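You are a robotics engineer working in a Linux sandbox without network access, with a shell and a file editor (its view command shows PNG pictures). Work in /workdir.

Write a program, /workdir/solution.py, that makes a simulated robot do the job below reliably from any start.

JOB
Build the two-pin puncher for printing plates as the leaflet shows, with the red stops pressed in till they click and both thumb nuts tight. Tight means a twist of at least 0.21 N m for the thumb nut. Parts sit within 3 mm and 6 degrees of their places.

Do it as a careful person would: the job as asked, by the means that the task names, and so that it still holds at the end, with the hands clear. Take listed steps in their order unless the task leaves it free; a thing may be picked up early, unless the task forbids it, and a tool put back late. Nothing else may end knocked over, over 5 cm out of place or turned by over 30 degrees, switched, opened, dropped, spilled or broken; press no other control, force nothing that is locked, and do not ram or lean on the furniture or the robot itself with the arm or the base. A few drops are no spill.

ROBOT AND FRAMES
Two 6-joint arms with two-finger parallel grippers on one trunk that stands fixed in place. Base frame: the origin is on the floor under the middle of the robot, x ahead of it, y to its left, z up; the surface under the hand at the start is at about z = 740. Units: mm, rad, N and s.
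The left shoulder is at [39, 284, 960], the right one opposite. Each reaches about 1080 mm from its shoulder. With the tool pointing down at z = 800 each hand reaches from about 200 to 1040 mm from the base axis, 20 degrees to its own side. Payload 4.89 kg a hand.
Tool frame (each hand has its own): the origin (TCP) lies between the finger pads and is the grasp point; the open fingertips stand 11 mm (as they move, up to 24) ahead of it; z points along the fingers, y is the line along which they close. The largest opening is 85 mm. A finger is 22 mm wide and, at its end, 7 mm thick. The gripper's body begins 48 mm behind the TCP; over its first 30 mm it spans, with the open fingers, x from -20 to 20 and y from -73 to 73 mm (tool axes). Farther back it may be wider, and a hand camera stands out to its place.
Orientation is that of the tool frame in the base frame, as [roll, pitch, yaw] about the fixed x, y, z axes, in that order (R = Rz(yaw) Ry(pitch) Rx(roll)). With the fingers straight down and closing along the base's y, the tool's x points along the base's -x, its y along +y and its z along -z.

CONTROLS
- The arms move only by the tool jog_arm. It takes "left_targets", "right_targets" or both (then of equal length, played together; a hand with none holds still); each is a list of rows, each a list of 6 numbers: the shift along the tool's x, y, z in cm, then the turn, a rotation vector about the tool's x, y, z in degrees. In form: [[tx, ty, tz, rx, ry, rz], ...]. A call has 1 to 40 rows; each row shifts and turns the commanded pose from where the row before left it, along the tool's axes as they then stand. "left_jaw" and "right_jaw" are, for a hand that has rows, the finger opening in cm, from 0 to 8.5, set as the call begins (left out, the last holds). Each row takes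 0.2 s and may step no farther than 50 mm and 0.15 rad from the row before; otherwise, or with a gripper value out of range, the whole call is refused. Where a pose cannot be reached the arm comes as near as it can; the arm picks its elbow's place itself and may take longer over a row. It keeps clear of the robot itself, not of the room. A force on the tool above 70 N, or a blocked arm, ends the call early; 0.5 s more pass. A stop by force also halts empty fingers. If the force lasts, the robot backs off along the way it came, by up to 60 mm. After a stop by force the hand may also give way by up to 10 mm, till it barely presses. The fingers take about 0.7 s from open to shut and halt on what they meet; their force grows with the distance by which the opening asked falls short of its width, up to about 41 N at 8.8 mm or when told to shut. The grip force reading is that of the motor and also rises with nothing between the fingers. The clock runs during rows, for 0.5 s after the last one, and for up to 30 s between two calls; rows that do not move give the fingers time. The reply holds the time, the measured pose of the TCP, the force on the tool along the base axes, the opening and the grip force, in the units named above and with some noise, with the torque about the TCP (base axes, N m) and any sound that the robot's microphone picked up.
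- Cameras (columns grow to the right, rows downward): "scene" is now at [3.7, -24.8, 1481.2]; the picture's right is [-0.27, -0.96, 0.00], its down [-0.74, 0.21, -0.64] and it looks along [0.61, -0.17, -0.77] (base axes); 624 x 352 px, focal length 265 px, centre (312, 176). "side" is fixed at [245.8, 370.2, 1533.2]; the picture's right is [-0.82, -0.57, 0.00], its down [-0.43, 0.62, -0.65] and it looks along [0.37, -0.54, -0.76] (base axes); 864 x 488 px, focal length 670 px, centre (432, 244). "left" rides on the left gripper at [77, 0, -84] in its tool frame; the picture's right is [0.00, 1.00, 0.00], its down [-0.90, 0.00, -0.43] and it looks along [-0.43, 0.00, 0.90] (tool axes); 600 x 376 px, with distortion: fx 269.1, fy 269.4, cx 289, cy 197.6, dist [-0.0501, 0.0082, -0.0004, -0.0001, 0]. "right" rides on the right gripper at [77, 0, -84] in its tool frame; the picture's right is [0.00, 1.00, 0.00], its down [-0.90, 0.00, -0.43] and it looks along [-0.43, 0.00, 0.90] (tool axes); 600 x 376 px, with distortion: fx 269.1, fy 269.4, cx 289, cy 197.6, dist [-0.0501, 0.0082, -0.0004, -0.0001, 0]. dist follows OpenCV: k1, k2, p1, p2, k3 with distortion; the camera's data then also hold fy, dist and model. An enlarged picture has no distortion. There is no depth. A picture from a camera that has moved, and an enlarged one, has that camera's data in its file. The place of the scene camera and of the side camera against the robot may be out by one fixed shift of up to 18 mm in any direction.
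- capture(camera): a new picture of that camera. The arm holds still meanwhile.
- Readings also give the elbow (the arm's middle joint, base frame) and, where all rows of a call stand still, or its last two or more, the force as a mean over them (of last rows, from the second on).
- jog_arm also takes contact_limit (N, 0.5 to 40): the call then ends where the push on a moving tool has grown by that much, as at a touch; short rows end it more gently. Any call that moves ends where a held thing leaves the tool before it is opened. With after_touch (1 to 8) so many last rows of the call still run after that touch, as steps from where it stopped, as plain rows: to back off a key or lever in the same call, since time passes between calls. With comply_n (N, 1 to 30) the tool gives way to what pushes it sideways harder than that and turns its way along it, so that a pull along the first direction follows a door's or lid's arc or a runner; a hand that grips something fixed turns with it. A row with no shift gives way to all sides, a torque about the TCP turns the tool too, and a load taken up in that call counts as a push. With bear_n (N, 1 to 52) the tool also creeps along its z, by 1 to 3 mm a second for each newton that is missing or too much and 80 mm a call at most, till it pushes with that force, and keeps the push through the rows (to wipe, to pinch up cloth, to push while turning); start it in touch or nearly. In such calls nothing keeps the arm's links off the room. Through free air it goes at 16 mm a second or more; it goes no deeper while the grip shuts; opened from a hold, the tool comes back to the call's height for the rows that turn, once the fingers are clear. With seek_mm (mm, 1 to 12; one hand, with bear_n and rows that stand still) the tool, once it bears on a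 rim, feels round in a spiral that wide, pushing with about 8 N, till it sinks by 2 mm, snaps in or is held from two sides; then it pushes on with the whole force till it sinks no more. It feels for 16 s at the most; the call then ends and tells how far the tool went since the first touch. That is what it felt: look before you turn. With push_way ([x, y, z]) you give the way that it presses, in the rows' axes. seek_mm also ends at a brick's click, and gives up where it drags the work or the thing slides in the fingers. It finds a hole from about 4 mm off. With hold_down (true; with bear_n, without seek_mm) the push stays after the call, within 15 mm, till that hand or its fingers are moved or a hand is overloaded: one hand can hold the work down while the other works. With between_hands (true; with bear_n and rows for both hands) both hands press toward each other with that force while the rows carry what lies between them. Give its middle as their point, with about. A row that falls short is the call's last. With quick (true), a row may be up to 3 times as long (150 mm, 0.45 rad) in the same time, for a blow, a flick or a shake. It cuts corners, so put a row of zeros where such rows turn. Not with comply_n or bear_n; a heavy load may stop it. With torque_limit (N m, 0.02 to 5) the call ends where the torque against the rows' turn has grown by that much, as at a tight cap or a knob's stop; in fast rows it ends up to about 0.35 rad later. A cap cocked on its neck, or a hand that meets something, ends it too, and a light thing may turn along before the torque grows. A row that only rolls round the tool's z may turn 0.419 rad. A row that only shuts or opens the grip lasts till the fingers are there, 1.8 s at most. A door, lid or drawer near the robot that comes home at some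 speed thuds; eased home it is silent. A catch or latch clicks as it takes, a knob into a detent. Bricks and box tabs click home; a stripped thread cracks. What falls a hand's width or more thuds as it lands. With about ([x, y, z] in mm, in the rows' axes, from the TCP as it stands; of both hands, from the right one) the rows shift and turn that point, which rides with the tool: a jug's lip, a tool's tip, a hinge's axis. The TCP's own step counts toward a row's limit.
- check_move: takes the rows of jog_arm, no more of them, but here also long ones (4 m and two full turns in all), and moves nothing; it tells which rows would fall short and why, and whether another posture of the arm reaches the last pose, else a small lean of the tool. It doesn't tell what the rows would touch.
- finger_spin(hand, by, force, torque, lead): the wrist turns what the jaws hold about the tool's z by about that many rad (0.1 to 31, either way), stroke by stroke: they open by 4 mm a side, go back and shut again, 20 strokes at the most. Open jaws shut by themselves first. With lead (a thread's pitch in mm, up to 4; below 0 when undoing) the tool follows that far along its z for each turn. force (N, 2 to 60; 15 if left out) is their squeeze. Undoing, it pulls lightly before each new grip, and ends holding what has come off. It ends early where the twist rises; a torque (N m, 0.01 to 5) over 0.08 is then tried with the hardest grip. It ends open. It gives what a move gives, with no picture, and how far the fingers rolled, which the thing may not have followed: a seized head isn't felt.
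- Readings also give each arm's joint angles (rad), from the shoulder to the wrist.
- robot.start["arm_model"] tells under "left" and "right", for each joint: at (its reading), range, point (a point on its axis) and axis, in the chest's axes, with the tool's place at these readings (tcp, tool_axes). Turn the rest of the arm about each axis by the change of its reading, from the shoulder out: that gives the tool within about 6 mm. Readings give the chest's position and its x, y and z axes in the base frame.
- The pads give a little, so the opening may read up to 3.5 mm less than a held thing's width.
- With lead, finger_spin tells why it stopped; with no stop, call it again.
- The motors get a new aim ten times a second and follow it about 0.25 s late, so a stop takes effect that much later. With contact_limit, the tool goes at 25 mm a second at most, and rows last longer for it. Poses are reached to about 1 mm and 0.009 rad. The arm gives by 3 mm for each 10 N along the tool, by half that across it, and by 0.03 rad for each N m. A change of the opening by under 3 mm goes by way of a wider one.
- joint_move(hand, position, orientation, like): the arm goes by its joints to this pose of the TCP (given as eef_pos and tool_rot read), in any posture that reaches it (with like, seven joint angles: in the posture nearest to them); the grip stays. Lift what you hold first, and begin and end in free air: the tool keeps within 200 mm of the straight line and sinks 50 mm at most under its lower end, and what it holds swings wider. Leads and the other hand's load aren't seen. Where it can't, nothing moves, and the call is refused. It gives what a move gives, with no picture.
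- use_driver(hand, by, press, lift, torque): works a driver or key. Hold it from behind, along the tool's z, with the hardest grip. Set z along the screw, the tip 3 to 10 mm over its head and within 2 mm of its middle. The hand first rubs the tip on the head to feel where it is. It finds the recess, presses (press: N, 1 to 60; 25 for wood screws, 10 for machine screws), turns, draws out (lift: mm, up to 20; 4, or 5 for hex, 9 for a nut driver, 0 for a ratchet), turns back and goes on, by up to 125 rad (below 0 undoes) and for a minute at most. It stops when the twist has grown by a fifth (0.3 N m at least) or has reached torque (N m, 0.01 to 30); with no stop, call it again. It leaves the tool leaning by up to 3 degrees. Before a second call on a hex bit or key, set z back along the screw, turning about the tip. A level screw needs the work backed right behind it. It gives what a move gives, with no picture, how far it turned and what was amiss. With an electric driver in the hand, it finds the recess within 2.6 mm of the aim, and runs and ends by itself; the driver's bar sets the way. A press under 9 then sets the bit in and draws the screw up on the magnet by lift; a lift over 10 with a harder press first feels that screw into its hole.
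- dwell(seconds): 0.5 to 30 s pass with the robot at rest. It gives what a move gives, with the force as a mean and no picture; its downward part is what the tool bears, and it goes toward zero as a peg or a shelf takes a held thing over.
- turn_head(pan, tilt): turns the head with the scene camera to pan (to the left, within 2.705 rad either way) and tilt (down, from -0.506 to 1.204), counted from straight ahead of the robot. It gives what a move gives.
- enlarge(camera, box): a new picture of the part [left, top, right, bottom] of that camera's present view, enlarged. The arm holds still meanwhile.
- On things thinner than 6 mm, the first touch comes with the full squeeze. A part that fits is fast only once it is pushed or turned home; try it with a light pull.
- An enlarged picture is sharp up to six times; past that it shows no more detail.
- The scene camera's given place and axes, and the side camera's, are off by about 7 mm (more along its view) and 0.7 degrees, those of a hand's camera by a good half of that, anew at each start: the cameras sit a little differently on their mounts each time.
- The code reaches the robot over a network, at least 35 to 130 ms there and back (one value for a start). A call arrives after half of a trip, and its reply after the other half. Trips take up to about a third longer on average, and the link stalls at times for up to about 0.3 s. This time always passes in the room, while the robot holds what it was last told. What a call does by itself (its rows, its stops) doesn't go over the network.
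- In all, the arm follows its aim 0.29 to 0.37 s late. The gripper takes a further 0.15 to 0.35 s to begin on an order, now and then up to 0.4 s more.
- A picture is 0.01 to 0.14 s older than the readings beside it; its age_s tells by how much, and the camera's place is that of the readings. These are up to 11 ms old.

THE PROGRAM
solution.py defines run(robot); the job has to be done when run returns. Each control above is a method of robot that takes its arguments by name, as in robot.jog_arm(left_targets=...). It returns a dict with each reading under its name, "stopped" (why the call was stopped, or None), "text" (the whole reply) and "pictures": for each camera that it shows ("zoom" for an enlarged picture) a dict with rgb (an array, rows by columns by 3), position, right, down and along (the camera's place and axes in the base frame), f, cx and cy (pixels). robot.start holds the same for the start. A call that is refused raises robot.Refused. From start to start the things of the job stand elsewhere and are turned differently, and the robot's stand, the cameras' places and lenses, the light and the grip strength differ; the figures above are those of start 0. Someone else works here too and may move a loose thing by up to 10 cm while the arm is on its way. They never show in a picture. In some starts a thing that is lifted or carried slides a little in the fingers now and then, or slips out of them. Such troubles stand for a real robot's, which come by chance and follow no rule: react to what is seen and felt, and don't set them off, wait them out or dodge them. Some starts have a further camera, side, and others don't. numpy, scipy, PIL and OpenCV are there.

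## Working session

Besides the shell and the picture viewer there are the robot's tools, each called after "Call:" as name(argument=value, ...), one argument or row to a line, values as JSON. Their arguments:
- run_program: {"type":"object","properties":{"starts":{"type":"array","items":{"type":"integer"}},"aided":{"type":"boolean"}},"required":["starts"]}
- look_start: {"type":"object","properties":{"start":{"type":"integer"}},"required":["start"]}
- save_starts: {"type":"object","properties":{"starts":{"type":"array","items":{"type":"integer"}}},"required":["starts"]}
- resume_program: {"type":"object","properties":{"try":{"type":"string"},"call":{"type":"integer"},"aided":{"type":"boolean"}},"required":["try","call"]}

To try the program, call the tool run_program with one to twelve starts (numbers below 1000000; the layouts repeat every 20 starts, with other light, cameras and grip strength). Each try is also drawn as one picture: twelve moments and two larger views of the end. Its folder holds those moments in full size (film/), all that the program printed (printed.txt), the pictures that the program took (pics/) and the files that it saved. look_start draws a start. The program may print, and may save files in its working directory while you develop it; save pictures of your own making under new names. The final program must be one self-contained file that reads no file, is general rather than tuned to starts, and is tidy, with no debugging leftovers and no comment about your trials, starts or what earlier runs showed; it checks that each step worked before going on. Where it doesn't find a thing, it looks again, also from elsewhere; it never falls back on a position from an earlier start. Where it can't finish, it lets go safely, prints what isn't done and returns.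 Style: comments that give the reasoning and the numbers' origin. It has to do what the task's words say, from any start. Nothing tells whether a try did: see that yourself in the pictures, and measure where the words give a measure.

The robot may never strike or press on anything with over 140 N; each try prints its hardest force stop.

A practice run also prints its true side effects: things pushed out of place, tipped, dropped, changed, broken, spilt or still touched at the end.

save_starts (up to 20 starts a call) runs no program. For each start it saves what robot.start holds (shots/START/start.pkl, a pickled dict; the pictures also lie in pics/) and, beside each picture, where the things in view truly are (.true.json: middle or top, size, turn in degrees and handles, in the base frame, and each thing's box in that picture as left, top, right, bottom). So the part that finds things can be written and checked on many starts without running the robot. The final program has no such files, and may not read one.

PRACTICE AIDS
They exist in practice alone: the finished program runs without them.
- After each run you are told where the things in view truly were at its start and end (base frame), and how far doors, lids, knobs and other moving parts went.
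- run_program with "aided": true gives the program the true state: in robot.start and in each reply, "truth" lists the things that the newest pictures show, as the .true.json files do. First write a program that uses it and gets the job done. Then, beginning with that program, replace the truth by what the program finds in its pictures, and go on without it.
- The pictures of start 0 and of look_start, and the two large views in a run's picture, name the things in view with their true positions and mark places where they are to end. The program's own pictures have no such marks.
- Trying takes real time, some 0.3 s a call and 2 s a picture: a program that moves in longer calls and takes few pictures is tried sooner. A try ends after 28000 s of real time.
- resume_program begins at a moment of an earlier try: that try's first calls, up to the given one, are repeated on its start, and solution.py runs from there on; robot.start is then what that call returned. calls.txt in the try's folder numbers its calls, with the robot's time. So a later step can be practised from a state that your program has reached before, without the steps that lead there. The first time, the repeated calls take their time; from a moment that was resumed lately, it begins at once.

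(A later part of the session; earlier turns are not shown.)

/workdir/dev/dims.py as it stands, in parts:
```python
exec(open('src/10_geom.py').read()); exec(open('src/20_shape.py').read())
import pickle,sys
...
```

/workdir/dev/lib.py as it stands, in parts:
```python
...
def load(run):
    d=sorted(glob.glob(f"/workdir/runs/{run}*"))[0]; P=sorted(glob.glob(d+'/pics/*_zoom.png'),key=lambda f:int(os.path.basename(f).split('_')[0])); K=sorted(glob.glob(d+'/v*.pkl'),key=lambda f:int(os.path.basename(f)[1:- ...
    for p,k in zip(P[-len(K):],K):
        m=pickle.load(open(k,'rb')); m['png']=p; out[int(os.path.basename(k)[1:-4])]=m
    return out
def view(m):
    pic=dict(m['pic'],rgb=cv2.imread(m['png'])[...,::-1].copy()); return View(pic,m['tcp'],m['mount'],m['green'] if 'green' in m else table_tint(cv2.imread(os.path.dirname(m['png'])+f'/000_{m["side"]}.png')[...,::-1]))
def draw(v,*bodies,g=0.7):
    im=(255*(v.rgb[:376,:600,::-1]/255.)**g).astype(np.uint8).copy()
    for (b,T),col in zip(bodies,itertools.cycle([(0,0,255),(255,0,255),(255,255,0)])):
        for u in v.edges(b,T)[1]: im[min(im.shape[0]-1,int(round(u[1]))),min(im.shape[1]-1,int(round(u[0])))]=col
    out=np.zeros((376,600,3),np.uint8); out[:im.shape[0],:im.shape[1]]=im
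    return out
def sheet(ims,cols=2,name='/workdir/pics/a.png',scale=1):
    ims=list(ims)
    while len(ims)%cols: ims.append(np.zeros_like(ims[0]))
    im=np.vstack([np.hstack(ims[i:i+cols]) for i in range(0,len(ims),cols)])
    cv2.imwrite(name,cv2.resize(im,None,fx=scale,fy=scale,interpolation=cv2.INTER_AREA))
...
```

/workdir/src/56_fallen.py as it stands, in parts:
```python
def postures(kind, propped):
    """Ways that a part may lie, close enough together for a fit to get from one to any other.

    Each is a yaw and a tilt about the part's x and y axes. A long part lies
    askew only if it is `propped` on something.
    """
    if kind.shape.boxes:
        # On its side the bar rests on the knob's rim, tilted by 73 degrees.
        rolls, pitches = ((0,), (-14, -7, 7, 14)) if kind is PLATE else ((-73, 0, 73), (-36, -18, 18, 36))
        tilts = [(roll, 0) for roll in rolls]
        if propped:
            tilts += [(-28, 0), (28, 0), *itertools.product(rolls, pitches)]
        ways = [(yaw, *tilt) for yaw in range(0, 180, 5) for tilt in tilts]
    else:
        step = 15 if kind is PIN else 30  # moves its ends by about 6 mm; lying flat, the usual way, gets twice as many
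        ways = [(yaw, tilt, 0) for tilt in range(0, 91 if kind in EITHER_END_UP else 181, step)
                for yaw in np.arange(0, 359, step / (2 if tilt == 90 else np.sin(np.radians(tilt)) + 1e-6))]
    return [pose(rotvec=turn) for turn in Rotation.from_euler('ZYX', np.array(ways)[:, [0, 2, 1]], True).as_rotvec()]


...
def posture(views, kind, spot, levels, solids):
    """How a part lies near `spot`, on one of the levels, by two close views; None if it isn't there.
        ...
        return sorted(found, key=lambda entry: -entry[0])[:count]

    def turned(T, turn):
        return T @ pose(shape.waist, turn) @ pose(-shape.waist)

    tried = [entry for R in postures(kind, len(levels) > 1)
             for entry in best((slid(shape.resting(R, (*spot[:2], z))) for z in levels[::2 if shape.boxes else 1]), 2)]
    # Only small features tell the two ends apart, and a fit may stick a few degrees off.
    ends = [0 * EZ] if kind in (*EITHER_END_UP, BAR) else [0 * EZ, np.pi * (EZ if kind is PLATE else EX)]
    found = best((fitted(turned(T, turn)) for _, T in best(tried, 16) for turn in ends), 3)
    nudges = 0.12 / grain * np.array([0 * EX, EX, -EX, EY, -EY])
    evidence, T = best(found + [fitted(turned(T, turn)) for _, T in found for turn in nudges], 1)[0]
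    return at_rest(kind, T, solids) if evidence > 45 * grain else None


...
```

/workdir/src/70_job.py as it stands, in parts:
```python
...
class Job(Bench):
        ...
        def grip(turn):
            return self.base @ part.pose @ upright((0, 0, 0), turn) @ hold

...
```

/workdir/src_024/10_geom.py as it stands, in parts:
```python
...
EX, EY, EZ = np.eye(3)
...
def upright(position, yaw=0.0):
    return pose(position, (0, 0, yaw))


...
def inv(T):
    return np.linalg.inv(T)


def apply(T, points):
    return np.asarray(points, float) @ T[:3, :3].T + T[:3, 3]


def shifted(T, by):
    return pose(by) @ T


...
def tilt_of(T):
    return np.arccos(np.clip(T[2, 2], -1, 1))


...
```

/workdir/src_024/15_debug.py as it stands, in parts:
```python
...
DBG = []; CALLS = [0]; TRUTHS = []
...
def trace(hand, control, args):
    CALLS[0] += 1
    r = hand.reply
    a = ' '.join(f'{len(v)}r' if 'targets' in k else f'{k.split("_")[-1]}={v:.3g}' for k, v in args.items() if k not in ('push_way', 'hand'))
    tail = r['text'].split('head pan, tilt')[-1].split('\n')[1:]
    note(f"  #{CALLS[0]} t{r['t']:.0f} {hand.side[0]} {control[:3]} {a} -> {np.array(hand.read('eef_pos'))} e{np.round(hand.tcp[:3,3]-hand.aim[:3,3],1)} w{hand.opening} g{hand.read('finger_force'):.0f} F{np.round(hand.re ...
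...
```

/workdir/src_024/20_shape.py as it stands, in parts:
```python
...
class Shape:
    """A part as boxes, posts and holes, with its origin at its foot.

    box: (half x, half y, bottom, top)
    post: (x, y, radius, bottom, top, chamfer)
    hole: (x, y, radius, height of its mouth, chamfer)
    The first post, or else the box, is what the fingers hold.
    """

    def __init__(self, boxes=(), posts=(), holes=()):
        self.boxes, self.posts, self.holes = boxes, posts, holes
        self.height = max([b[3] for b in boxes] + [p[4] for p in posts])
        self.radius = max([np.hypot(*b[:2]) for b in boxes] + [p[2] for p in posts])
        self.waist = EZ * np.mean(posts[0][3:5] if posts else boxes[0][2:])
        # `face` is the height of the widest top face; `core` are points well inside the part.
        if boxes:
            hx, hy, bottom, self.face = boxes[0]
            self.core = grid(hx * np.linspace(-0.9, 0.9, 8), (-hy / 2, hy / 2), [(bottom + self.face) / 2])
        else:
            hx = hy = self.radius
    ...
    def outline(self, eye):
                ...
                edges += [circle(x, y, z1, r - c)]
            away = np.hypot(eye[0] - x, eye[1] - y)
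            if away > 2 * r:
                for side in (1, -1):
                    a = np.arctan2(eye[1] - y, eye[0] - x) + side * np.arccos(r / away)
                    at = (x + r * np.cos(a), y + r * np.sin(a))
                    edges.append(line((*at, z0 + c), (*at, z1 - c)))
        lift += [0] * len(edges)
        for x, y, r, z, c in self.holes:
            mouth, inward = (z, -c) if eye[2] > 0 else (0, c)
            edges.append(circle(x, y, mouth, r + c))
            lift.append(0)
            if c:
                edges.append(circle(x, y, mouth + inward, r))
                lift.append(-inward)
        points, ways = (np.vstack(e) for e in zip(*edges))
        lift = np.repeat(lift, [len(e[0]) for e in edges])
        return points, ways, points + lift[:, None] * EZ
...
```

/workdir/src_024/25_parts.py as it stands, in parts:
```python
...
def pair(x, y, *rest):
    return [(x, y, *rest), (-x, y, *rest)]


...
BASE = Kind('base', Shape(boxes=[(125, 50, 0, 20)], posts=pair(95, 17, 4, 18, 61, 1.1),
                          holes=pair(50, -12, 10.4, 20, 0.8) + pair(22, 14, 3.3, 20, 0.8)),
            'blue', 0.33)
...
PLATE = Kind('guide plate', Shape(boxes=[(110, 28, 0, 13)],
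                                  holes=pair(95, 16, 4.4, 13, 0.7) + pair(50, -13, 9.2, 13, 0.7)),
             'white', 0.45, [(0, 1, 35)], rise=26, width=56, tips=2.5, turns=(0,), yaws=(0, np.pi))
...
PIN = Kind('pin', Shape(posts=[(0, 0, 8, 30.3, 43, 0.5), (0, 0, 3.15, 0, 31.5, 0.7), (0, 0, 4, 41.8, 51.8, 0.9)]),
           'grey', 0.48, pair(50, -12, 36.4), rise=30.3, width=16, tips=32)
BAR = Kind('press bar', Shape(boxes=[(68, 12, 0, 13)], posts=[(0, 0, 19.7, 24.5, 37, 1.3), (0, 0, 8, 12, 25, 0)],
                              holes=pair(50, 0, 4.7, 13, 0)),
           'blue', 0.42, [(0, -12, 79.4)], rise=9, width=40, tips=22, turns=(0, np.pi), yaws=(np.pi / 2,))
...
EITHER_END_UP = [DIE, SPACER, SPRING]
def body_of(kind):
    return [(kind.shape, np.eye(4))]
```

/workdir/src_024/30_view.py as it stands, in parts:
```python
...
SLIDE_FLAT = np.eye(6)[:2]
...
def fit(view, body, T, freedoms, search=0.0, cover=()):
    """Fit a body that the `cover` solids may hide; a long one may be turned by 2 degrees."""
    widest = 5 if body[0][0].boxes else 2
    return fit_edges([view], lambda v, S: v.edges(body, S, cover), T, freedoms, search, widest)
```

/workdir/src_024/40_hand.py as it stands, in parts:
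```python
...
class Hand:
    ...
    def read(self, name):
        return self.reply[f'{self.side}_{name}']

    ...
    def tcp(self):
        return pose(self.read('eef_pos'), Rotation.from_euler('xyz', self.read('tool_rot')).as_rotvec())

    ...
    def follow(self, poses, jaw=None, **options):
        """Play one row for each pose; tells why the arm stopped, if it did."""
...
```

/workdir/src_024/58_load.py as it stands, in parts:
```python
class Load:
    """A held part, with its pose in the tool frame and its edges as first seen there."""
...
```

View /workdir/runs/026_start33/film.png

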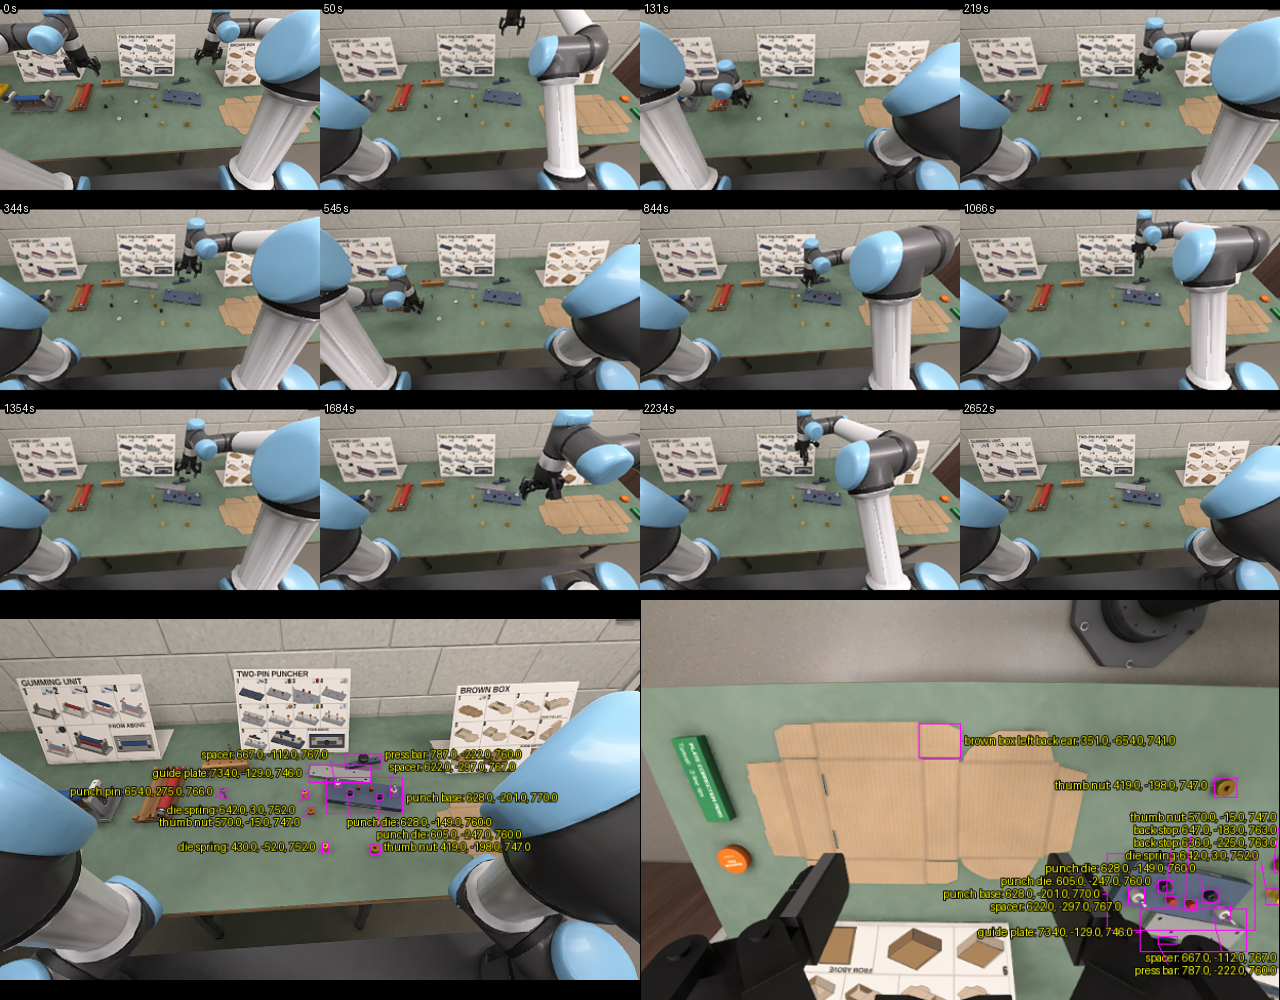

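```bash
cd /workdir; for s in 24:'does not go' 36:'pin is not in its seat' 33:'die is not where' 36:'spacer is not where'; do n=${s%%:*}; p=${s#*:}; echo "=========== $n $p"; grep -n -B32 "MISHAP the.*$p\|TROUBLE the.*$p" runs/026_start$n/trace.txt | grep -v ' pic$\|route' | cut -c1-210 | tail -30; done
```

```text
=========== 24 does not go
858-  #608 t1622 r jog 15r limit=4 -> [ 398.4 -410.   814.7] e[-0.5  0.5  6.1] w17.0 g43 F[1. 0. 1.] stopped in row 11 (right hand): the force on the tool changed by as much as was asked; the commanded pose now
859-DEPTH [-0.68 -0.11  1.1 ] 
860-  #609 t1625 r jog 6r jaw=2.7 -> [ 398.4 -410.   814.7] e[-0.4  0.4  0.4] w26.7 g0 F[-0. -0.  0.] 
861-  #610 t1627 r jog 9r -> [ 399.  -409.9  839.6] e[0.2 0.5 0. ] w26.7 g0 F[-0. -1. -0.] 
864-  #612 t1630 r jog 9r jaw=8.5 -> [ 448.4 -430.5  942.2] e[-0.   0.5  1.6] w84.9 g0 F[ 0. -0. -1.] 
866-BASE [-0.24  0.17  0.  ] moved 0.34 0.93
867-PLACED spring [-0.53  0.18  0.03] 0.9
868-===== pin right cost 2 lean 0 way 0 None w16 twists [ 0.01 -0.09] [ 744. -102.  740.] [ 398.67 -410.63  776.4 ] spare [170, 577]
870-  #614 t1636 r jog 15r jaw=3 -> [ 745.4 -102.4  827.9] e[ 1.4 -0.4  0. ] w30.3 g0 F[-0. -0.  0.] 
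872-LOOK [1.17 0.95 0.  ] 0.0 0.69
873-  #616 t1638 r jog 4r -> [ 746.6 -101.7  824. ] e[ 1.4 -0.7  0.1] w30.3 g0 F[-0. -0. -1.] 
874-  #617 t1640 r jog 6r -> [ 745.8 -101.6  822. ] e[ 0.6 -0.6  0.1] w30.3 g0 F[-0.  1.  0.] 
875-  #618 t1642 r jog 6r -> [ 744.6 -102.2  820. ] e[-0.6 -1.2  0.1] w30.3 g0 F[ 0. -0.  1.] 
876-  #619 t1645 r jog 13r limit=4 -> [ 745.  -102.5  795.6] e[-0.2 -1.5 -0.5] w30.3 g0 F[1. 0. 0.] 
877-  #620 t1647 r jog 6r jaw=0 -> [ 744.9 -102.4  795.7] e[-0.3 -1.4 -0.4] w16.0 g43 F[ 1. -0.  0.] 
879-GRIP [ 0.65 -1.53  0.  ] [-0.97 -0.2  55.7 ] 0.57
880-  #622 t1650 r jog 6r -> [ 744.8 -102.2  807.4] e[-0.4 -1.2 -0.7] w16.0 g42 F[-1. -0. -1.] 
881-DROP base shift 73 258
883-  #623 t1658 r jog 38r -> [ 381.3 -479.4  874.9] e[-2.5  1.   0.5] w8.0 g43 F[ 0.  0. -1.] 
885-INHAND [ 0.   -3.97 -8.55] [ 0. -0.] 0.21
886-  #625 t1660 r jog 4r -> [ 383.1 -479.9  870.5] e[-0.7  0.5  1.1] w8.0 g42 F[-0.  1. -1.] 
887-  #626 t1662 r jog 6r -> [ 383.6 -480.1  867.4] e[-0.2  0.3  0. ] w8.0 g43 F[ 0. -0.  0.] 
888-  #627 t1664 r jog 6r -> [ 382.7 -480.7  865.3] e[-1.1 -0.3 -0.1] w8.0 g43 F[-0. -0. -1.] 
889-  #628 t1673 r jog 40r limit=4 -> [ 382.6 -479.4  826.1] e[-1.2  1.  -1. ] w8.0 g43 F[-0. -0.  0.] 
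890:MISHAP the pin does not go into its seat
892-  #629 t1677 r jog 39r -> [ 456.6 -403.4  818.6] e[0. 0. 0.] w0.1 g31 F[-1. -0.  0.] stopped in row 14 (right hand): the held thing left the tool; the commanded pose is now the measured one
893-  #630 t1680 r jog 6r jaw=2.6 -> [ 456.9 -403.9  818.1] e[ 0.3 -0.5 -0.5] w25.9 g0 F[-1.  0. -1.] 
894-  #631 t1682 r jog 8r -> [ 457.5 -404.5  862.7] e[ 0.9 -1.1 -0.9] w25.9 g0 F[ 0.  1. -0.] 
895:TROUBLE the pin does not go into its seat
=========== 36 pin is not in its seat
1514-  #1079 t2800 r jog 6r -> [ 435.5 -198.8  874.1] e[-0.2 -0.6 -0.4] w15.4 g43 F[-0.  0. -1.] 
1516-INHAND [-3.59  0.09  2.67] [ 6.71 -0.  ] 0.46
1517-  #1081 t2802 r jog 4r -> [ 425.1 -201.7  871.6] e[-0.8 -0.1  0.2] w15.4 g43 F[0. 0. 0.] 
1518-  #1082 t2804 r jog 6r -> [ 426.2 -201.7  869.5] e[ 0.3 -0.1  0.1] w15.4 g43 F[ 0.  0. -1.] 
1519-  #1083 t2806 r jog 6r -> [ 426.2 -201.6  867.5] e[ 0.3 -0.   0.1] w15.4 g43 F[-0. -0. -1.] 
1520-  #1084 t2812 r jog 40r limit=4 -> [ 426.1 -201.6  840.8] e[ 0.2 -0.  11.7] w15.4 g43 F[1. 1. 0.] stopped in row 29 (right hand): the force on the tool changed by as much as was asked; the commanded pose n
1521-DEPTH [ 0.4  -0.25  6.7 ] 
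1522-  #1085 t2821 r jog 5r n=10 mm=6 -> [ 425.2 -199.1  835.4] e[0. 0. 0.] w15.4 g42 F[1. 0. 1.] stopped in row 5 (right hand): it sank and bears again, or is held from two sides; the commanded pose is now the
1523-DEPTH [-0.63  2.11  1.37] 
1524-  #1086 t2824 r jog 6r jaw=2.61 -> [ 425.2 -199.1  835.4] e[0. 0. 0.] w26.3 g0 F[-0.  0. -1.] 
1525-  #1087 t2826 r jog 9r -> [ 425.3 -198.7  863.1] e[0.1 0.4 0.2] w26.3 g0 F[0. 0. 0.] 
1528-  #1089 t2829 r jog 9r jaw=8.5 -> [ 474.2 -159.1  948.5] e[-0.6  0.5  0.1] w85.2 g0 F[-1.  0.  0.] 
1530-BASE [2.51 5.21 0.  ] moved 6.99 0.19
1532-BASE [-36.74 -10.47   0.  ] moved 41.36 0.91
1534-  #1092 t2862 r jog 4r jaw=8.5 -> [ 438.7 -170.5  949.1] e[ 0.7 -0.4  0.7] w85.2 g0 F[ 0.  1. -1.] 
1536-BASE [-36.9  -10.81   0.  ] moved 41.52 0.89
1537-PLACED pin [-3.96 -6.25  8.45] 0.35
1539-  #1094 t2866 r jog 10r jaw=8.5 -> [ 419.4 -175.3  924.7] e[0.6 0.7 0.8] w85.2 g0 F[ 0. -1.  0.] 
1542-  #1096 t2870 r jog 16r jaw=8.5 -> [ 436.5 -216.7  921.8] e[0.7 0.4 0.4] w85.2 g0 F[ 0.  0. -0.] 
1544-PLACED pin [-0.3   0.42 -1.1 ] 0.2
1545:TROUBLE the pin is not in its seat
=========== 33 die is not where
240-LOOK [0.02 0.03 0.  ] 0.0 0.79
241-  #185 t372 r jog 4r -> [524.7 -51.7 793.2] e[-0.4 -0.7  0. ] w34.4 g0 F[ 1. -0.  0.] 
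242-  #186 t374 r jog 6r -> [525.  -51.5 791.1] e[-0.1 -0.5 -0.1] w34.4 g0 F[ 0.  0. -1.] 
243-  #187 t376 r jog 5r -> [526.  -50.5 789. ] e[ 0.9  0.5 -0.2] w34.4 g0 F[0. 0. 1.] 
244-  #188 t378 r jog 8r limit=4 -> [525.1 -51.1 776.5] e[-0.  -0.1 -0.2] w34.4 g0 F[0. 0. 0.] 
245-  #189 t380 r jog 6r jaw=0 -> [525.  -51.  776.6] e[-0.1  0.  -0.1] w20.1 g31 F[0. 0. 0.] 
247-GRIP [-0.03  0.08  0.  ] [-0.29 -0.03 36.6 ] 0.88
248-  #191 t383 r jog 6r -> [525.6 -50.1 787.5] e[ 0.5  0.9 -1.2] w20.1 g31 F[-1. -0. -1.] 
250-  #192 t386 r jog 15r -> [ 628.7 -150.4  808.2] e[ 0.6 -0.9 -0.4] w20.1 g30 F[ 0. -0.  0.] 
252-INHAND [-0. -0.  0.] [-0. -0.] 0.9
253-  #194 t388 r jog 4r -> [ 628.4 -149.2  803.4] e[ 0.3  0.3 -0.2] w20.1 g31 F[ 2. -1. -1.] 
254-  #195 t390 r jog 5r -> [ 628.5 -149.1  801.1] e[ 0.4  0.4 -0.5] w20.1 g30 F[ 0.  0. -0.] 
255-  #196 t391 r jog 5r -> [ 627.9 -149.4  799.6] e[-0.2  0.1  0. ] w20.1 g31 F[ 0.  0. -0.] 
256-  #197 t396 r jog 20r limit=4 -> [ 628.6 -149.2  786.4] e[0.5 0.3 4.8] w20.1 g31 F[ 0. -0. -0.] stopped in row 19 (right hand): the force on the tool changed by as much as was asked; the commanded pose now 
257-DEPTH [ 0.5   0.32 -0.2 ] 
258-  #198 t398 r jog 6r jaw=3.01 -> [ 628.7 -149.2  786.4] e[0.6 0.3 0.1] w29.8 g0 F[-0. -1. -1.] 
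259-  #199 t400 r jog 7r -> [ 629.3 -149.3  802.1] e[ 1.2  0.2 -1. ] w30.0 g0 F[ 0. -0. -0.] 
262-  #201 t402 r jog 4r -> [ 629.1 -149.4  806.4] e[ 0.7  0.1 -0.8] w30.0 g0 F[-1.  0. -0.] 
263-  #202 t405 r jog 8r jaw=8.5 -> [ 628.5 -200.   947.9] e[0.2 1.3 1.3] w84.5 g0 F[-0.  0.  1.] 
265-BASE [ 0.07 -0.21  0.  ] moved 0.26 0.9
266-PLACED die [ 0.49  0.45 -0.78] 0.89
267-===== die right cost 12 lean 0 way 0 None w20 twists [ 0.02 -0.31] [588. 272. 740.] [ 604.61 -246.68  750.  ] spare [55, 356]
269-  #204 t410 r jog 18r jaw=3.4 -> [587.  271.5 795.2] e[-1.  -0.5 -2. ] w34.2 g0 F[-1.  0.  0.] 
271-LOOK [-1.58  8.35  0.  ] 0.0 0.0
272:MISHAP the die is not where it was seen
273-  #206 t412 r jog 6r jaw=3 -> [587.1 271.5 795.2] e[-0.3 -0.2 -0.7] w29.6 g0 F[ 0. -0. -0.] 
274-  #207 t414 r jog 8r -> [586.2 271.6 839.6] e[-1.2 -0.1 -1.3] w29.6 g0 F[ 0. -1.  0.] 
275:TROUBLE the die is not where it was seen
=========== 36 spacer is not where
599-  #436 t1026 l jog 6r -> [ 396.5 -156.2  798.6] e[1.  0.1 0.3] w13.4 g43 F[-0. -1. -0.] 
600-  #437 t1028 l jog 6r -> [ 395.8 -157.   796.1] e[ 0.3 -0.7 -0.2] w13.4 g43 F[1. 0. 0.] 
601-  #438 t1032 l jog 17r limit=8 -> [ 395.8 -157.   786.7] e[ 0.3 -0.7  5.9] w13.4 g42 F[ 1. -1.  1.] stopped in row 17 (left hand): the force on the tool changed by as much as was asked; the commanded pose n
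602-  #439 t1037 l jog 5r n=10 mm=3 -> [ 396.4 -156.8  786.6] e[0. 0. 0.] w13.4 g43 F[ 0. -1.  1.] stopped in row 5 (left hand): it sank and bears again, or is held from two sides; the commanded pose is now the
603-  #440 t1040 l jog 5r n=10 mm=3 -> [ 396.3 -156.9  786.7] e[0. 0. 0.] w13.4 g43 F[-0.  0.  2.] stopped in row 5 (left hand): it sank and bears again, or is held from two sides; the commanded pose is now the
604-DEPTH [ 0.52 -0.89  0.84] 
605-  #441 t1042 l jog 6r jaw=2.34 -> [ 396.4 -156.9  786.7] e[0.1 0.  0. ] w23.2 g0 F[ 1.  0. -1.] 
606-  #442 t1045 l jog 8r -> [ 396.7 -156.8  807.8] e[ 0.4  0.1 -0.4] w23.2 g0 F[-0. -0. -0.] 
609-  #444 t1046 l jog 4r -> [ 396.6 -156.9  841.2] e[ 0.2 -0.   0.2] w23.2 g0 F[-0.  0.  1.] 
610-  #445 t1051 l jog 14r jaw=8.5 -> [ 442.2 -172.5  942. ] e[-0.1  1.  -0.6] w85.1 g0 F[ 0. -0.  1.] 
612-BASE [0.2  0.23 0.  ] moved 0.38 0.98
613-PLACED red stop [ 0.93 -0.69 -0.13] 0.92
614-FASTEN red stop left 0
616-  #447 t1055 l jog 11r jaw=0 -> [ 409.2 -169.1  811.6] e[ 1.1 -0.4 -0.2] w0.0 g34 F[1. 0. 1.] 
617-  #448 t1056 l jog 4r -> [ 408.2 -169.   805.3] e[ 0.1 -0.3 -0.5] w0.0 g34 F[-1. -0. -1.] 
618-  #449 t1058 l jog 5r -> [ 408.2 -169.   803.6] e[ 0.1 -0.3 -0.2] w0.0 g35 F[-1.  0.  1.] 
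619-  #450 t1060 l jog 5r -> [ 408.3 -169.1  801.8] e[ 0.2 -0.4  0. ] w0.0 g35 F[-0.  0.  0.] 
620-  #451 t1062 l jog 11r limit=4 -> [ 408.3 -169.1  797.4] e[ 0.2 -0.4  4.6] w0.0 g35 F[-1. -0. -0.] heard: snap | stopped in row 8 (left hand): TOUCH
621-  #452 t1064 l jog 7r -> [ 408.4 -169.   817.3] e[ 0.2 -0.2  0. ] w0.0 g35 F[-0.  0. -1.] 
623-  #453 t1067 l jog 10r jaw=8.5 -> [ 443.1 -174.   942.8] e[ 0.8 -0.5  0.2] w85.1 g0 F[ 1. -0.  0.] 
625-BASE [-0.    0.34  0.  ] moved 0.64 0.98
626-===== spacer left cost 5 lean 0 way 0 None w21 twists [-0.04  0.07] [482. 188. 740.] [ 512.59 -115.93  760.  ] spare [451, 225]
628-  #455 t1072 l jog 15r jaw=3.5 -> [482.2 188.  793.5] e[0.2 0.  2.6] w35.4 g0 F[-0. -0. -0.] 
630-LOOK [-3.71  8.32  0.  ] 0.0 0.0
631:MISHAP the spacer is not where it was seen
632-  #457 t1074 l jog 6r jaw=3.1 -> [482.2 188.  793.5] e[0.1 0.  1.2] w30.9 g0 F[-1.  0.  0.] 
633-  #458 t1077 l jog 8r -> [481.9 187.5 837.1] e[-0.2 -0.5 -0.2] w30.9 g0 F[ 0. -0.  0.] 
634:TROUBLE the spacer is not where it was seen
```

```bash
cd /workdir; for d in runs/01[78]_* runs/02*; do [ -f $d/trace.txt ] || continue; n=$(grep -c '^GRIP' $d/trace.txt); s=$(grep -o 'MISHAP the .* slipped' $d/trace.txt | sed 's/MISHAP the //; s/ slipped//' | tr '\n' ','); echo "$d lifts $n slips: $s"; done; grep -h -B4 'MISHAP the .* slipped' runs/02*/trace.txt | grep -v route | cut -c1-170 | grep -B1 'left the tool\|MISHAP' | head -50
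```

```text
runs/017_start0 lifts 14 slips: 
runs/017_start10 lifts 5 slips: 
runs/017_start13 lifts 6 slips: 
runs/017_start4 lifts 14 slips: 
runs/018_start1 lifts 4 slips: 
runs/018_start10 lifts 14 slips: 
runs/018_start11 lifts 0 slips: 
runs/018_start12 lifts 0 slips: 
runs/018_start13 lifts 0 slips: 
runs/018_start2 lifts 7 slips: 
runs/018_start3 lifts 14 slips: 
runs/018_start5 lifts 0 slips: 
runs/018_start6 lifts 0 slips: 
runs/018_start7 lifts 16 slips: 
runs/018_start8 lifts 0 slips: 
runs/018_start9 lifts 14 slips: 
runs/020_start1 lifts 15 slips: spring,
runs/020_start13 lifts 16 slips: pin,
runs/020_start17 lifts 14 slips: 
runs/020_start5 lifts 14 slips: 
runs/021_start0 lifts 24 slips: 
runs/021_start14 lifts 11 slips: die,spacer,
runs/021_start3 lifts 21 slips: 
runs/021_start8 lifts 13 slips: die,
runs/022_start3 lifts 0 slips: 
runs/024_start14 lifts 25 slips: press bar,
runs/024_start17 lifts 29 slips: thumb nut,pin,pin,
runs/024_start2 lifts 26 slips: 
runs/024_start8 lifts 12 slips: 
runs/025_start24 lifts 20 slips: 
runs/025_start27 lifts 23 slips: pin,
runs/025_start33 lifts 9 slips: die,die,spacer,
runs/025_start8 lifts 23 slips: 
runs/026_start24 lifts 23 slips: 
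runs/026_start33 lifts 10 slips: die,die,
runs/026_start36 lifts 27 slips: red stop,
runs/026_start8 lifts 26 slips: 
  #320 t949 r jog 6r -> [ 800.3 -419.9  782.4] e[ 0.8 -0.4 -0.6] w17.0 g45 F[-0.  0. -1.] 
  #321 t954 r jog 34r -> [ 637.8 -258.6  783.6] e[0. 0. 0.] w0.0 g35 F[ 0. -0. -1.] stopped in row 18 (right hand): the held thing left the tool; the commanded pose is no
MISHAP the spring slipped out of the right hand
--
  #449 t1290 l jog 6r -> [881.1 284.2 807.6] e[-0.6  0.5 -0.5] w16.2 g31 F[1. 0. 0.] 
  #450 t1295 l jog 40r -> [795.5 118.4 809.5] e[0. 0. 0.] w0.1 g25 F[ 0.  0. -0.] stopped in row 17 (left hand): the held thing left the tool; the commanded pose is now t
MISHAP the pin slipped out of the left hand
--
  #159 t345 r jog 6r -> [746.   57.3 788.8] e[ 0.2 -0.4  0.1] w19.5 g42 F[0. 0. 0.] 
  #160 t349 r jog 34r -> [672.  -65.  790.7] e[0. 0. 0.] w0.0 g34 F[1. 0. 1.] stopped in row 12 (right hand): the held thing left the tool; the commanded pose is now the 
MISHAP the die slipped out of the right hand
--
  #449 t1078 r jog 6r -> [706.4 155.7 778.9] e[-0.4  0.5 -0. ] w20.7 g42 F[-0.  1.  0.] 
  #450 t1081 r jog 38r -> [684.8  14.3 793.3] e[0. 0. 0.] w0.0 g32 F[-0. -0. -0.] stopped in row 11 (right hand): the held thing left the tool; the commanded pose is now 
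MISHAP the spacer slipped out of the right hand
--
  #73 t145 r jog 6r -> [611.   70.5 788.5] e[-1.   0.4 -0.2] w19.6 g25 F[-0. -0. -1.] 
  #74 t148 r jog 8r -> [667.3  94.8 811.7] e[0. 0. 0.] w0.0 g20 F[0. 1. 2.] stopped in row 8 (right hand): the held thing left the tool; the commanded pose is now the mea
MISHAP the die slipped out of the right hand
--
  #1069 t2729 r jog 6r -> [ 714.8 -433.   807.8] e[ 0.9 -0.4  1.2] w40.0 g41 F[ 0.  0. -3.] 
  #1070 t2733 r jog 40r -> [ 685.3 -326.   862.1] e[0. 0. 0.] w0.1 g23 F[ 0. -0. -1.] stopped in row 17 (right hand): the held thing left the tool; the commanded pose is 
MISHAP the press bar slipped out of the right hand
--
  #747 t1712 r jog 6r -> [ 693.2 -146.1  828.4] e[0.2 1.  0.7] w27.7 g39 F[-0. -1. -0.] 
  #748 t1715 r jog 15r -> [ 700.7 -199.9  844.1] e[0. 0. 0.] w0.1 g29 F[ 0. -0. -0.] stopped in row 13 (right hand): the held thing left the tool; the commanded pose is n
MISHAP the thumb nut slipped out of the right hand
--
  #974 t2306 l jog 6r -> [756.3 244.8 808. ] e[ 0.5  0.7 -0.1] w16.3 g40 F[-0. -1. -0.] 
  #975 t2310 l jog 35r -> [754.  133.3 809.5] e[0. 0. 0.] w0.0 g32 F[0. 0. 0.] stopped in row 10 (left hand): the held thing left the tool; the commanded pose is now the 
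MISHAP the pin slipped out of the left hand
--
  #1063 t2490 l jog 6r -> [653.6 129.5 775.7] e[-1.3 -0.9  0.1] w15.5 g40 F[ 1. -0. -0.] 
  #1064 t2495 l jog 34r -> [558.  -27.1 812.9] e[0. 0. 0.] w0.2 g31 F[1. 2. 1.] stopped in row 19 (left hand): the held thing left the tool; the commanded pose is now the
MISHAP the pin slipped out of the left hand
--
  #793 t1942 l jog 6r -> [616.7 271.3 807.7] e[-0.1 -0.8 -0.4] w7.8 g27 F[-0.  0.  1.] 
MISHAP the pin slipped out of the left hand
--
  #72 t130 l jog 6r -> [585.7 309.2 787.8] e[ 1.2  0.7 -0.9] w19.3 g30 F[ 0. -0. -1.] 
  #73 t133 l jog 31r -> [594.8 194.5 790.1] e[0. 0. 0.] w0.0 g25 F[ 1. -0.  0.] stopped in row 10 (left hand): the held thing left the tool; the commanded pose is now the
MISHAP the die slipped out of the left hand
--
  #132 t240 l jog 6r -> [588.6 228.7 775.7] e[-0.4 -0.6  0.2] w20.1 g31 F[-1.  0.  0.] 
  #133 t247 l jog 31r -> [ 594.1 -238.4  810.5] e[0. 0. 0.] w0.0 g25 F[-0. -1. -0.] stopped in row 30 (left hand): the held thing left the tool; the commanded pose is now
MISHAP the die slipped out of the left hand
--
  #368 t689 r jog 6r -> [639.8 -17.6 779.2] e[-0.2 -0.   0.3] w20.7 g31 F[0. 0. 0.] 
  #369 t694 r jog 27r -> [ 629.  -207.3  814.9] e[0. 0. 0.] w0.1 g25 F[ 0. -1. -0.] stopped in row 18 (right hand): the held thing left the tool; the commanded pose is no
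MISHAP the spacer slipped out of the right hand
```

```bash
cd /workdir; cat dev/lib.py | head -60; ls runs/026_start24/pics | sed -n 1,3p; ls runs/026_start24/v62*.pkl
```

```text
import glob,sys,os
for f in sorted(glob.glob('/workdir/src/[1-5]*.py')): exec(open(f).read())
def load(run):
    d=sorted(glob.glob(f"/workdir/runs/{run}*"))[0]; P=sorted(glob.glob(d+'/pics/*_zoom.png'),key=lambda f:int(os.path.basename(f).split('_')[0])); K=sorted(glob.glob(d+'/v*.pkl'),key=lambda f:int(os.path.basename(f)[1:-4])); out={}
    for p,k in zip(P[-len(K):],K):
        m=pickle.load(open(k,'rb')); m['png']=p; out[int(os.path.basename(k)[1:-4])]=m
    return out
def view(m):
    pic=dict(m['pic'],rgb=cv2.imread(m['png'])[...,::-1].copy()); return View(pic,m['tcp'],m['mount'],m['green'] if 'green' in m else table_tint(cv2.imread(os.path.dirname(m['png'])+f'/000_{m["side"]}.png')[...,::-1]))
def draw(v,*bodies,g=0.7):
    im=(255*(v.rgb[:376,:600,::-1]/255.)**g).astype(np.uint8).copy()
    for (b,T),col in zip(bodies,itertools.cycle([(0,0,255),(255,0,255),(255,255,0)])):
        for u in v.edges(b,T)[1]: im[min(im.shape[0]-1,int(round(u[1]))),min(im.shape[1]-1,int(round(u[0])))]=col
    out=np.zeros((376,600,3),np.uint8); out[:im.shape[0],:im.shape[1]]=im
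    return out
def sheet(ims,cols=2,name='/workdir/pics/a.png',scale=1):
    ims=list(ims)
    while len(ims)%cols: ims.append(np.zeros_like(ims[0]))
    im=np.vstack([np.hstack(ims[i:i+cols]) for i in range(0,len(ims),cols)])
    cv2.imwrite(name,cv2.resize(im,None,fx=scale,fy=scale,interpolation=cv2.INTER_AREA))
import json
NAMES={'punch base':'base','punch die':'die','back stop':'stop','spacer':'spacer','guide plate':'plate','thumb nut':'nut','die spring':'spring','punch pin':'pin','press bar':'bar'}
def truth(s):
    out={}
    for f in glob.glob(f'/workdir/shots/{s}/pics/*.true.json'):
        for t in json.load(open(f))['things']: out[(t['name'],tuple(t['centre']))]=t
    return list(out.values())
def parts(s):
    return [(NAMES[t['name']],upright((*t['centre'][:2],t['foot_top_z'][0]),np.radians(t['yaw']))) for t in truth(s) if t['name'] in NAMES]
def survey(s):
    M=load(f'{14 if s<10 else 15:03d}_start{s}' if s else '014_start0')
    return [M[k] for k in sorted(M)]
def views_of(s,cal=True):
    M=pickle.load(open('/workdir/dev/mounts.pkl','rb')).get(s,{}); out=[]
    for m in survey(s)[:20]:
        v=view(m); v.side=m['side']
        if cal and m['side'] in M: v.place(M[m['side']])
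        out.append(v)
    return out
000_left.json
000_left.png
000_right.json
runs/026_start24/v621.pkl
runs/026_start24/v624.pkl
```

```bash
cd /workdir; cat > dev/t1.py <<'E'
exec(open('/workdir/dev/lib.py').read())
M=load('026_start24')
a,b=view(M[621]),view(M[624])
print([t for t in M[624]['truth'] if 'pin' in t['name'] and t['centre'][2]>790])
T=upright((745.8,-102.6,740))
held,share=fit(a,body_of(PIN),T,SLIDE_FLAT,3,[])
L=Load(PIN,16,a,held,[])
g0=L.grip.copy()
print(apply(b.tcp@g0,(0,0,25.9)))
L.grip=inv(b.tcp)@shifted(b.tcp@g0,-15*EZ)
L.follow(b); print(apply(b.tcp@L.grip,(0,0,25.9)))
os.system('tail -1 trace.txt; rm trace.txt')
sheet([draw(a,(body_of(PIN),held)),draw(b,(body_of(PIN),b.tcp@L.grip))])
E
cd dev; python3 t1.py
```

```text
INHAND [ 3.78  3.07 -7.67] [-1.43 -0.  ] 0.38
[{'name': 'punch pin', 'centre': [384.0, -482.0, 833.0], 'size': [16.0, 16.0, 52.0], 'yaw': -3.0, 'tilt': 9, 'foot_top_z': [805.0, 860.0]}]
[ 381.82 -480.35  845.11]
[ 381.82 -480.35  830.11]
```

View /workdir/pics/a.png

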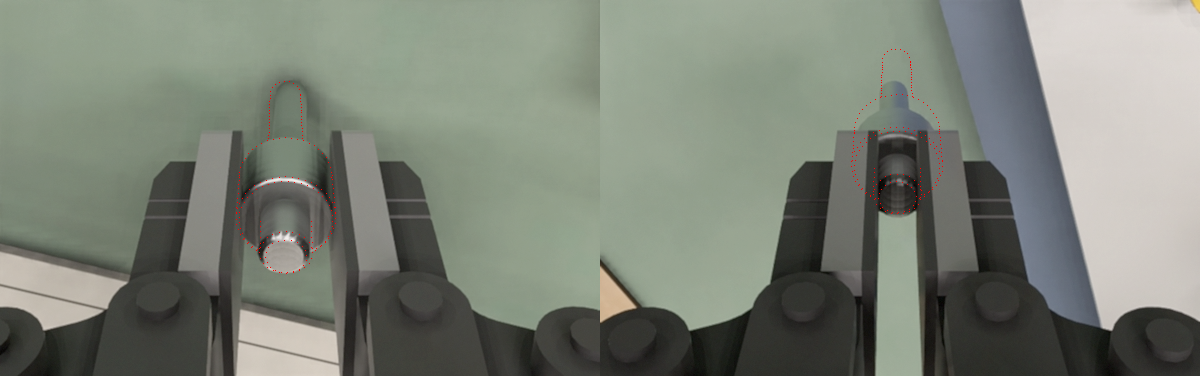

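```bash
cd /workdir; cp -r src src_026; cat dev/mock.py; cat dev/p2.py; grep -h -A6 '===== guide' runs/026_start8/trace.txt | grep '=====' ; grep -h -A14 '===== guide' runs/026_start8/trace.txt | grep 'jog 6r' | cut -c1-120; grep -h '===== guide' runs/02[456]*/trace.txt | cut -c1-60
```

```text
import glob,sys,os,time
for f in sorted(glob.glob('/workdir/src/*.py')): exec(open(f).read())
exec(open('/workdir/dev/lib.py').read().split('\n',2)[2])
def note(*a): pass
class Mock:
    class Refused(Exception): pass
    def __init__(s,n): s.start=pickle.load(open(f'/workdir/shots/{n}/start.pkl','rb'))
    def check_move(s,**k): return {'text':'ok'}
def job_of(s):
    j=Job(Mock(s)); V=views_of(s)
    for h in j.hands:
        h.survey=[v for v in V if v.side==h.side]; h.calibrated=True
        def go(*goals,h=h,**k): h.aim=goals[-1]; h.log=goals
        h.go=go
    return j
exec(open('/workdir/dev/mock.py').read())
class FL:
    hull=Load.hull
def dry(j,kind,out):
    m=j.plan(kind); h=m.hand
    j.travel(h,shifted(m.start@m.hold,25*EZ),m.way.width+14); h.aim=shifted(m.start@m.hold,12*EZ); j.loose.remove(m.part)
    L=FL(); L.kind=kind; L.grip=inv(m.hold); h.load=L; h.reply=dict(h.reply); h.reply[h.side+'_grip_width']=m.way.width
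    j.travel(h,shifted(m.target@m.hold,(kind.rise+12)*EZ)); z=[(T@L.grip)[2,3]-TABLE for T in h.log[:-1]]; h.load=None
    out.append(f'{len(z)}:{np.median(z):.0f}/{max(z):.0f}')
    return m
if __name__=='__main__':
  for s in map(int,sys.argv[1:]):
    t=time.process_time(); j=job_of(s); j.find_base(); j.map_room(); j.find_standing(); out=[]
    def note(*a):
        if a[0].startswith('====='): w=a[0].split(' cost ');out.append(w[0][6:].split()[-2][:4]+w[0].split()[-1][0]+w[1].split()[0]+('L'+w[1].split()[2] if w[1].split()[2]!='0' else ''))
        if a[0]=='FASTEN': out.append(f'F{a[3]}')
    for kind in LEAFLET_ORDER:
        while j.wanted(kind):
            m=dry(j,kind,out); p=Part(kind,inv(j.base)@m.target); j.built.append(p)
            if kind is NUT: j.stance(p,standing_hold(NUT,0),28,2.7); j.tried=[]
            assert j.vantage(m.hand,apply(j.base,(0,0,20)))
    print(s,round(time.process_time()-t),j.block is not None,' '.join(out),flush=True)
===== guide plate left cost 52 lean 0 way 0 None w56 twists [-1.24 -1.25] [868.17   9.67 740.  ] [720.88  59.79 775.  ] spare [19, 171]
===== guide plate right cost 17 lean 0 way 0 None w56 twists [1.22 1.11] [839.53  13.97 740.  ] [720.88  59.79 775.  ] spare [34, 107]
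  #534 t1371 l jog 6r -> [868.6   8.6 779.4] e[ 0.2 -0.3  0.6] w69.9 g0 F[-0.  0. -1.] 
  #535 t1373 l jog 6r -> [868.4   8.7 777.6] e[-0.  -0.2  0.8] w69.9 g0 F[-0. -0. -0.] 
  #537 t1378 l jog 6r jaw=0 -> [869.    8.6 763. ] e[ 0.6 -0.3  0.7] w56.1 g25 F[-1.  0. -0.] 
  #539 t1380 l jog 6r -> [869.    8.5 775.1] e[ 0.6 -0.4  0.8] w56.1 g25 F[ 0.  0. -3.] 
  #622 t1651 r jog 6r -> [839.6  12.9 780. ] e[ 0.4 -0.3  1.2] w70.2 g0 F[ 0.  1. -0.] 
  #623 t1653 r jog 6r -> [839.7  13.  777. ] e[ 0.5 -0.2  0.2] w70.2 g0 F[-0.  0.  0.] 
  #625 t1658 r jog 6r jaw=0 -> [839.6  13.1 761.9] e[ 0.4 -0.1 -0.4] w55.9 g25 F[-0.  0.  0.] 
  #627 t1660 r jog 6r -> [839.7  12.9 774.4] e[ 0.5 -0.3  0.1] w55.9 g25 F[ 0.  0. -4.] 
===== guide plate right cost 8 lean 0 way 0 None w56 twists 
===== guide plate right cost 3 lean 23 way 0 None w56 twists
===== guide plate right cost 957 lean 0 way 0 None w56 twist
===== guide plate right cost 6 lean 0 way 0 None w56 twists 
===== guide plate left cost 23 lean 21 way 0 None w56 twists
===== guide plate left cost 52 lean 0 way 0 None w56 twists 
===== guide plate left cost 1089 lean 24 way 84 None w56 twi
===== guide plate left cost 1356 lean 24 way 84 None w56 twi
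===== guide plate left cost 1653 lean 24 way 84 None w56 twi
===== guide plate right cost 1702 lean 0 way 0 None w56 twis
===== guide plate right cost 1560 lean 16 way 56 None w56 tw
===== guide plate right cost 9 lean 0 way 0 None w56 twists 
===== guide plate right cost 47 lean 0 way 0 None w56 twists
===== guide plate left cost 52 lean 0 way 0 None w56 twists 
===== guide plate left cost 179 lean 0 way 120 None w56 twis
===== guide plate right cost 9 lean 0 way 0 None w56 twists 
===== guide plate right cost 10 lean 0 way 0 None w56 twists
===== guide plate right cost 10 lean 0 way 0 None w56 twists
===== guide plate right cost 34 lean 8 way 28 None w56 twist
===== guide plate left cost 52 lean 0 way 0 None w56 twists 
===== guide plate right cost 17 lean 0 way 0 None w56 twists
```

```bash
cd /workdir; python3 - <<'E'
def sub(p,a,b):
    s=open(p).read(); assert s.count(a)==1,(p,a,s.count(a)); open(p,'w').write(s.replace(a,b))
p='src/20_shape.py'
sub(p,'''    The first post, or else the box, is what the fingers hold.
    """

    def __init__(self, boxes=(), posts=(), holes=()):
        self.boxes, self.posts, self.holes = boxes, posts, holes
''','''    The first post, or else the box, is what the fingers hold. `bores` are the
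    holes as they look from below, if they differ.
    """

    def __init__(self, boxes=(), posts=(), holes=(), bores=None):
        self.boxes, self.posts, self.holes, self.bores = boxes, posts, holes, bores or holes
''')
sub(p,"        for x, y, r, z, c in self.holes:\n            mouth","        for x, y, r, z, c in self.holes if eye[2] > 0 else self.bores:\n            mouth")
p='src/25_parts.py'
sub(p,"holes=pair(95, 16, 4.4, 13, 0.7) + pair(50, -13, 9.2, 13, 0.7)),","holes=pair(95, 16, 4.4, 13, 0.7) + pair(50, -13, 9.2, 13, 0.7),\n                                  bores=pair(95, 16, 4.4, 13, 0.7) + pair(50, -13, 3.3, 13, 0.7)),")
p='src/56_fallen.py'
sub(p,"tilts = [(roll, 0) for roll in rolls]\n","tilts = [(roll, 0) for roll in rolls] + [(180, 0)] * (kind is BAR)\n")
sub(p,"    ends = [0 * EZ] if kind in (*EITHER_END_UP, BAR) else [0 * EZ, np.pi * (EZ if kind is PLATE else EX)]\n",
"    ends = np.pi * np.array([0 * EX, EX, EY, EZ][:4 if kind is PLATE else 1 if kind in (*EITHER_END_UP, BAR) else 2])\n")
E
cat > dev/t2.py <<'E'
exec(open('/workdir/dev/lib.py').read())
import re,time
M=load('026_start33')
L=open('/workdir/runs/026_start33/trace.txt').read().split('\n')
ids=[]
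for i,l in enumerate(L):
    if l.startswith('EXAMINE guide plate [ 734.'):
        ids.append(([int(x.split()[0][1:]) for x in L[i-12:i] if x.endswith(' pic')][-2:],np.array(re.findall(r'[-\d.]+',l.split(']')[0]),float)))
B=upright((628,-201,740),np.radians(-104)); ims=[]
for k,spot in ids[:4]:
    V=[view(M[i]) for i in k]; t=time.time()
    T=posture(V,PLATE,spot,np.arange(740,807,10),[(BASE.shape,B)])
    print(k,spot,None if T is None else (apply(T,(0,0,6.5)),np.degrees(tilt_of(T))),sorted([d[:4] for d in DBG])[::-1][:1],max(d[0] for d in DBG if d[3]<90),round(time.time()-t)); DBG.clear()
    if T is not None: ims+=[draw(v,(body_of(PLATE),T)) for v in V]
sheet(ims[:2])
E
cd dev; python3 t2.py; rm -f trace.txt
```

```text
[497, 499] [ 734.23 -129.22  746.5 ] (array([ 734.53, -128.85,  746.5 ]), np.float64(179.9999979086902)) [(590, np.float64(0.87), np.float32(0.98), 180)] 54 52
[501, 503] [ 734. -184.  760.] (array([ 734.15, -129.16,  746.5 ]), np.float64(180.0)) [(604, np.float64(0.88), np.float32(1.0), 180)] 46 60
[581, 583] [ 734.46 -128.33  746.5 ] (array([ 734.42, -128.87,  747.69]), np.float64(177.93620835527466)) [(578, np.float64(0.92), np.float32(1.0), 178)] 44 62
[585, 587] [ 734. -176.  750.] (array([ 733.74, -129.11,  746.5 ]), np.float64(179.99999829245272)) [(340, np.float64(0.72), np.float32(1.0), 179)] -218 60
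```

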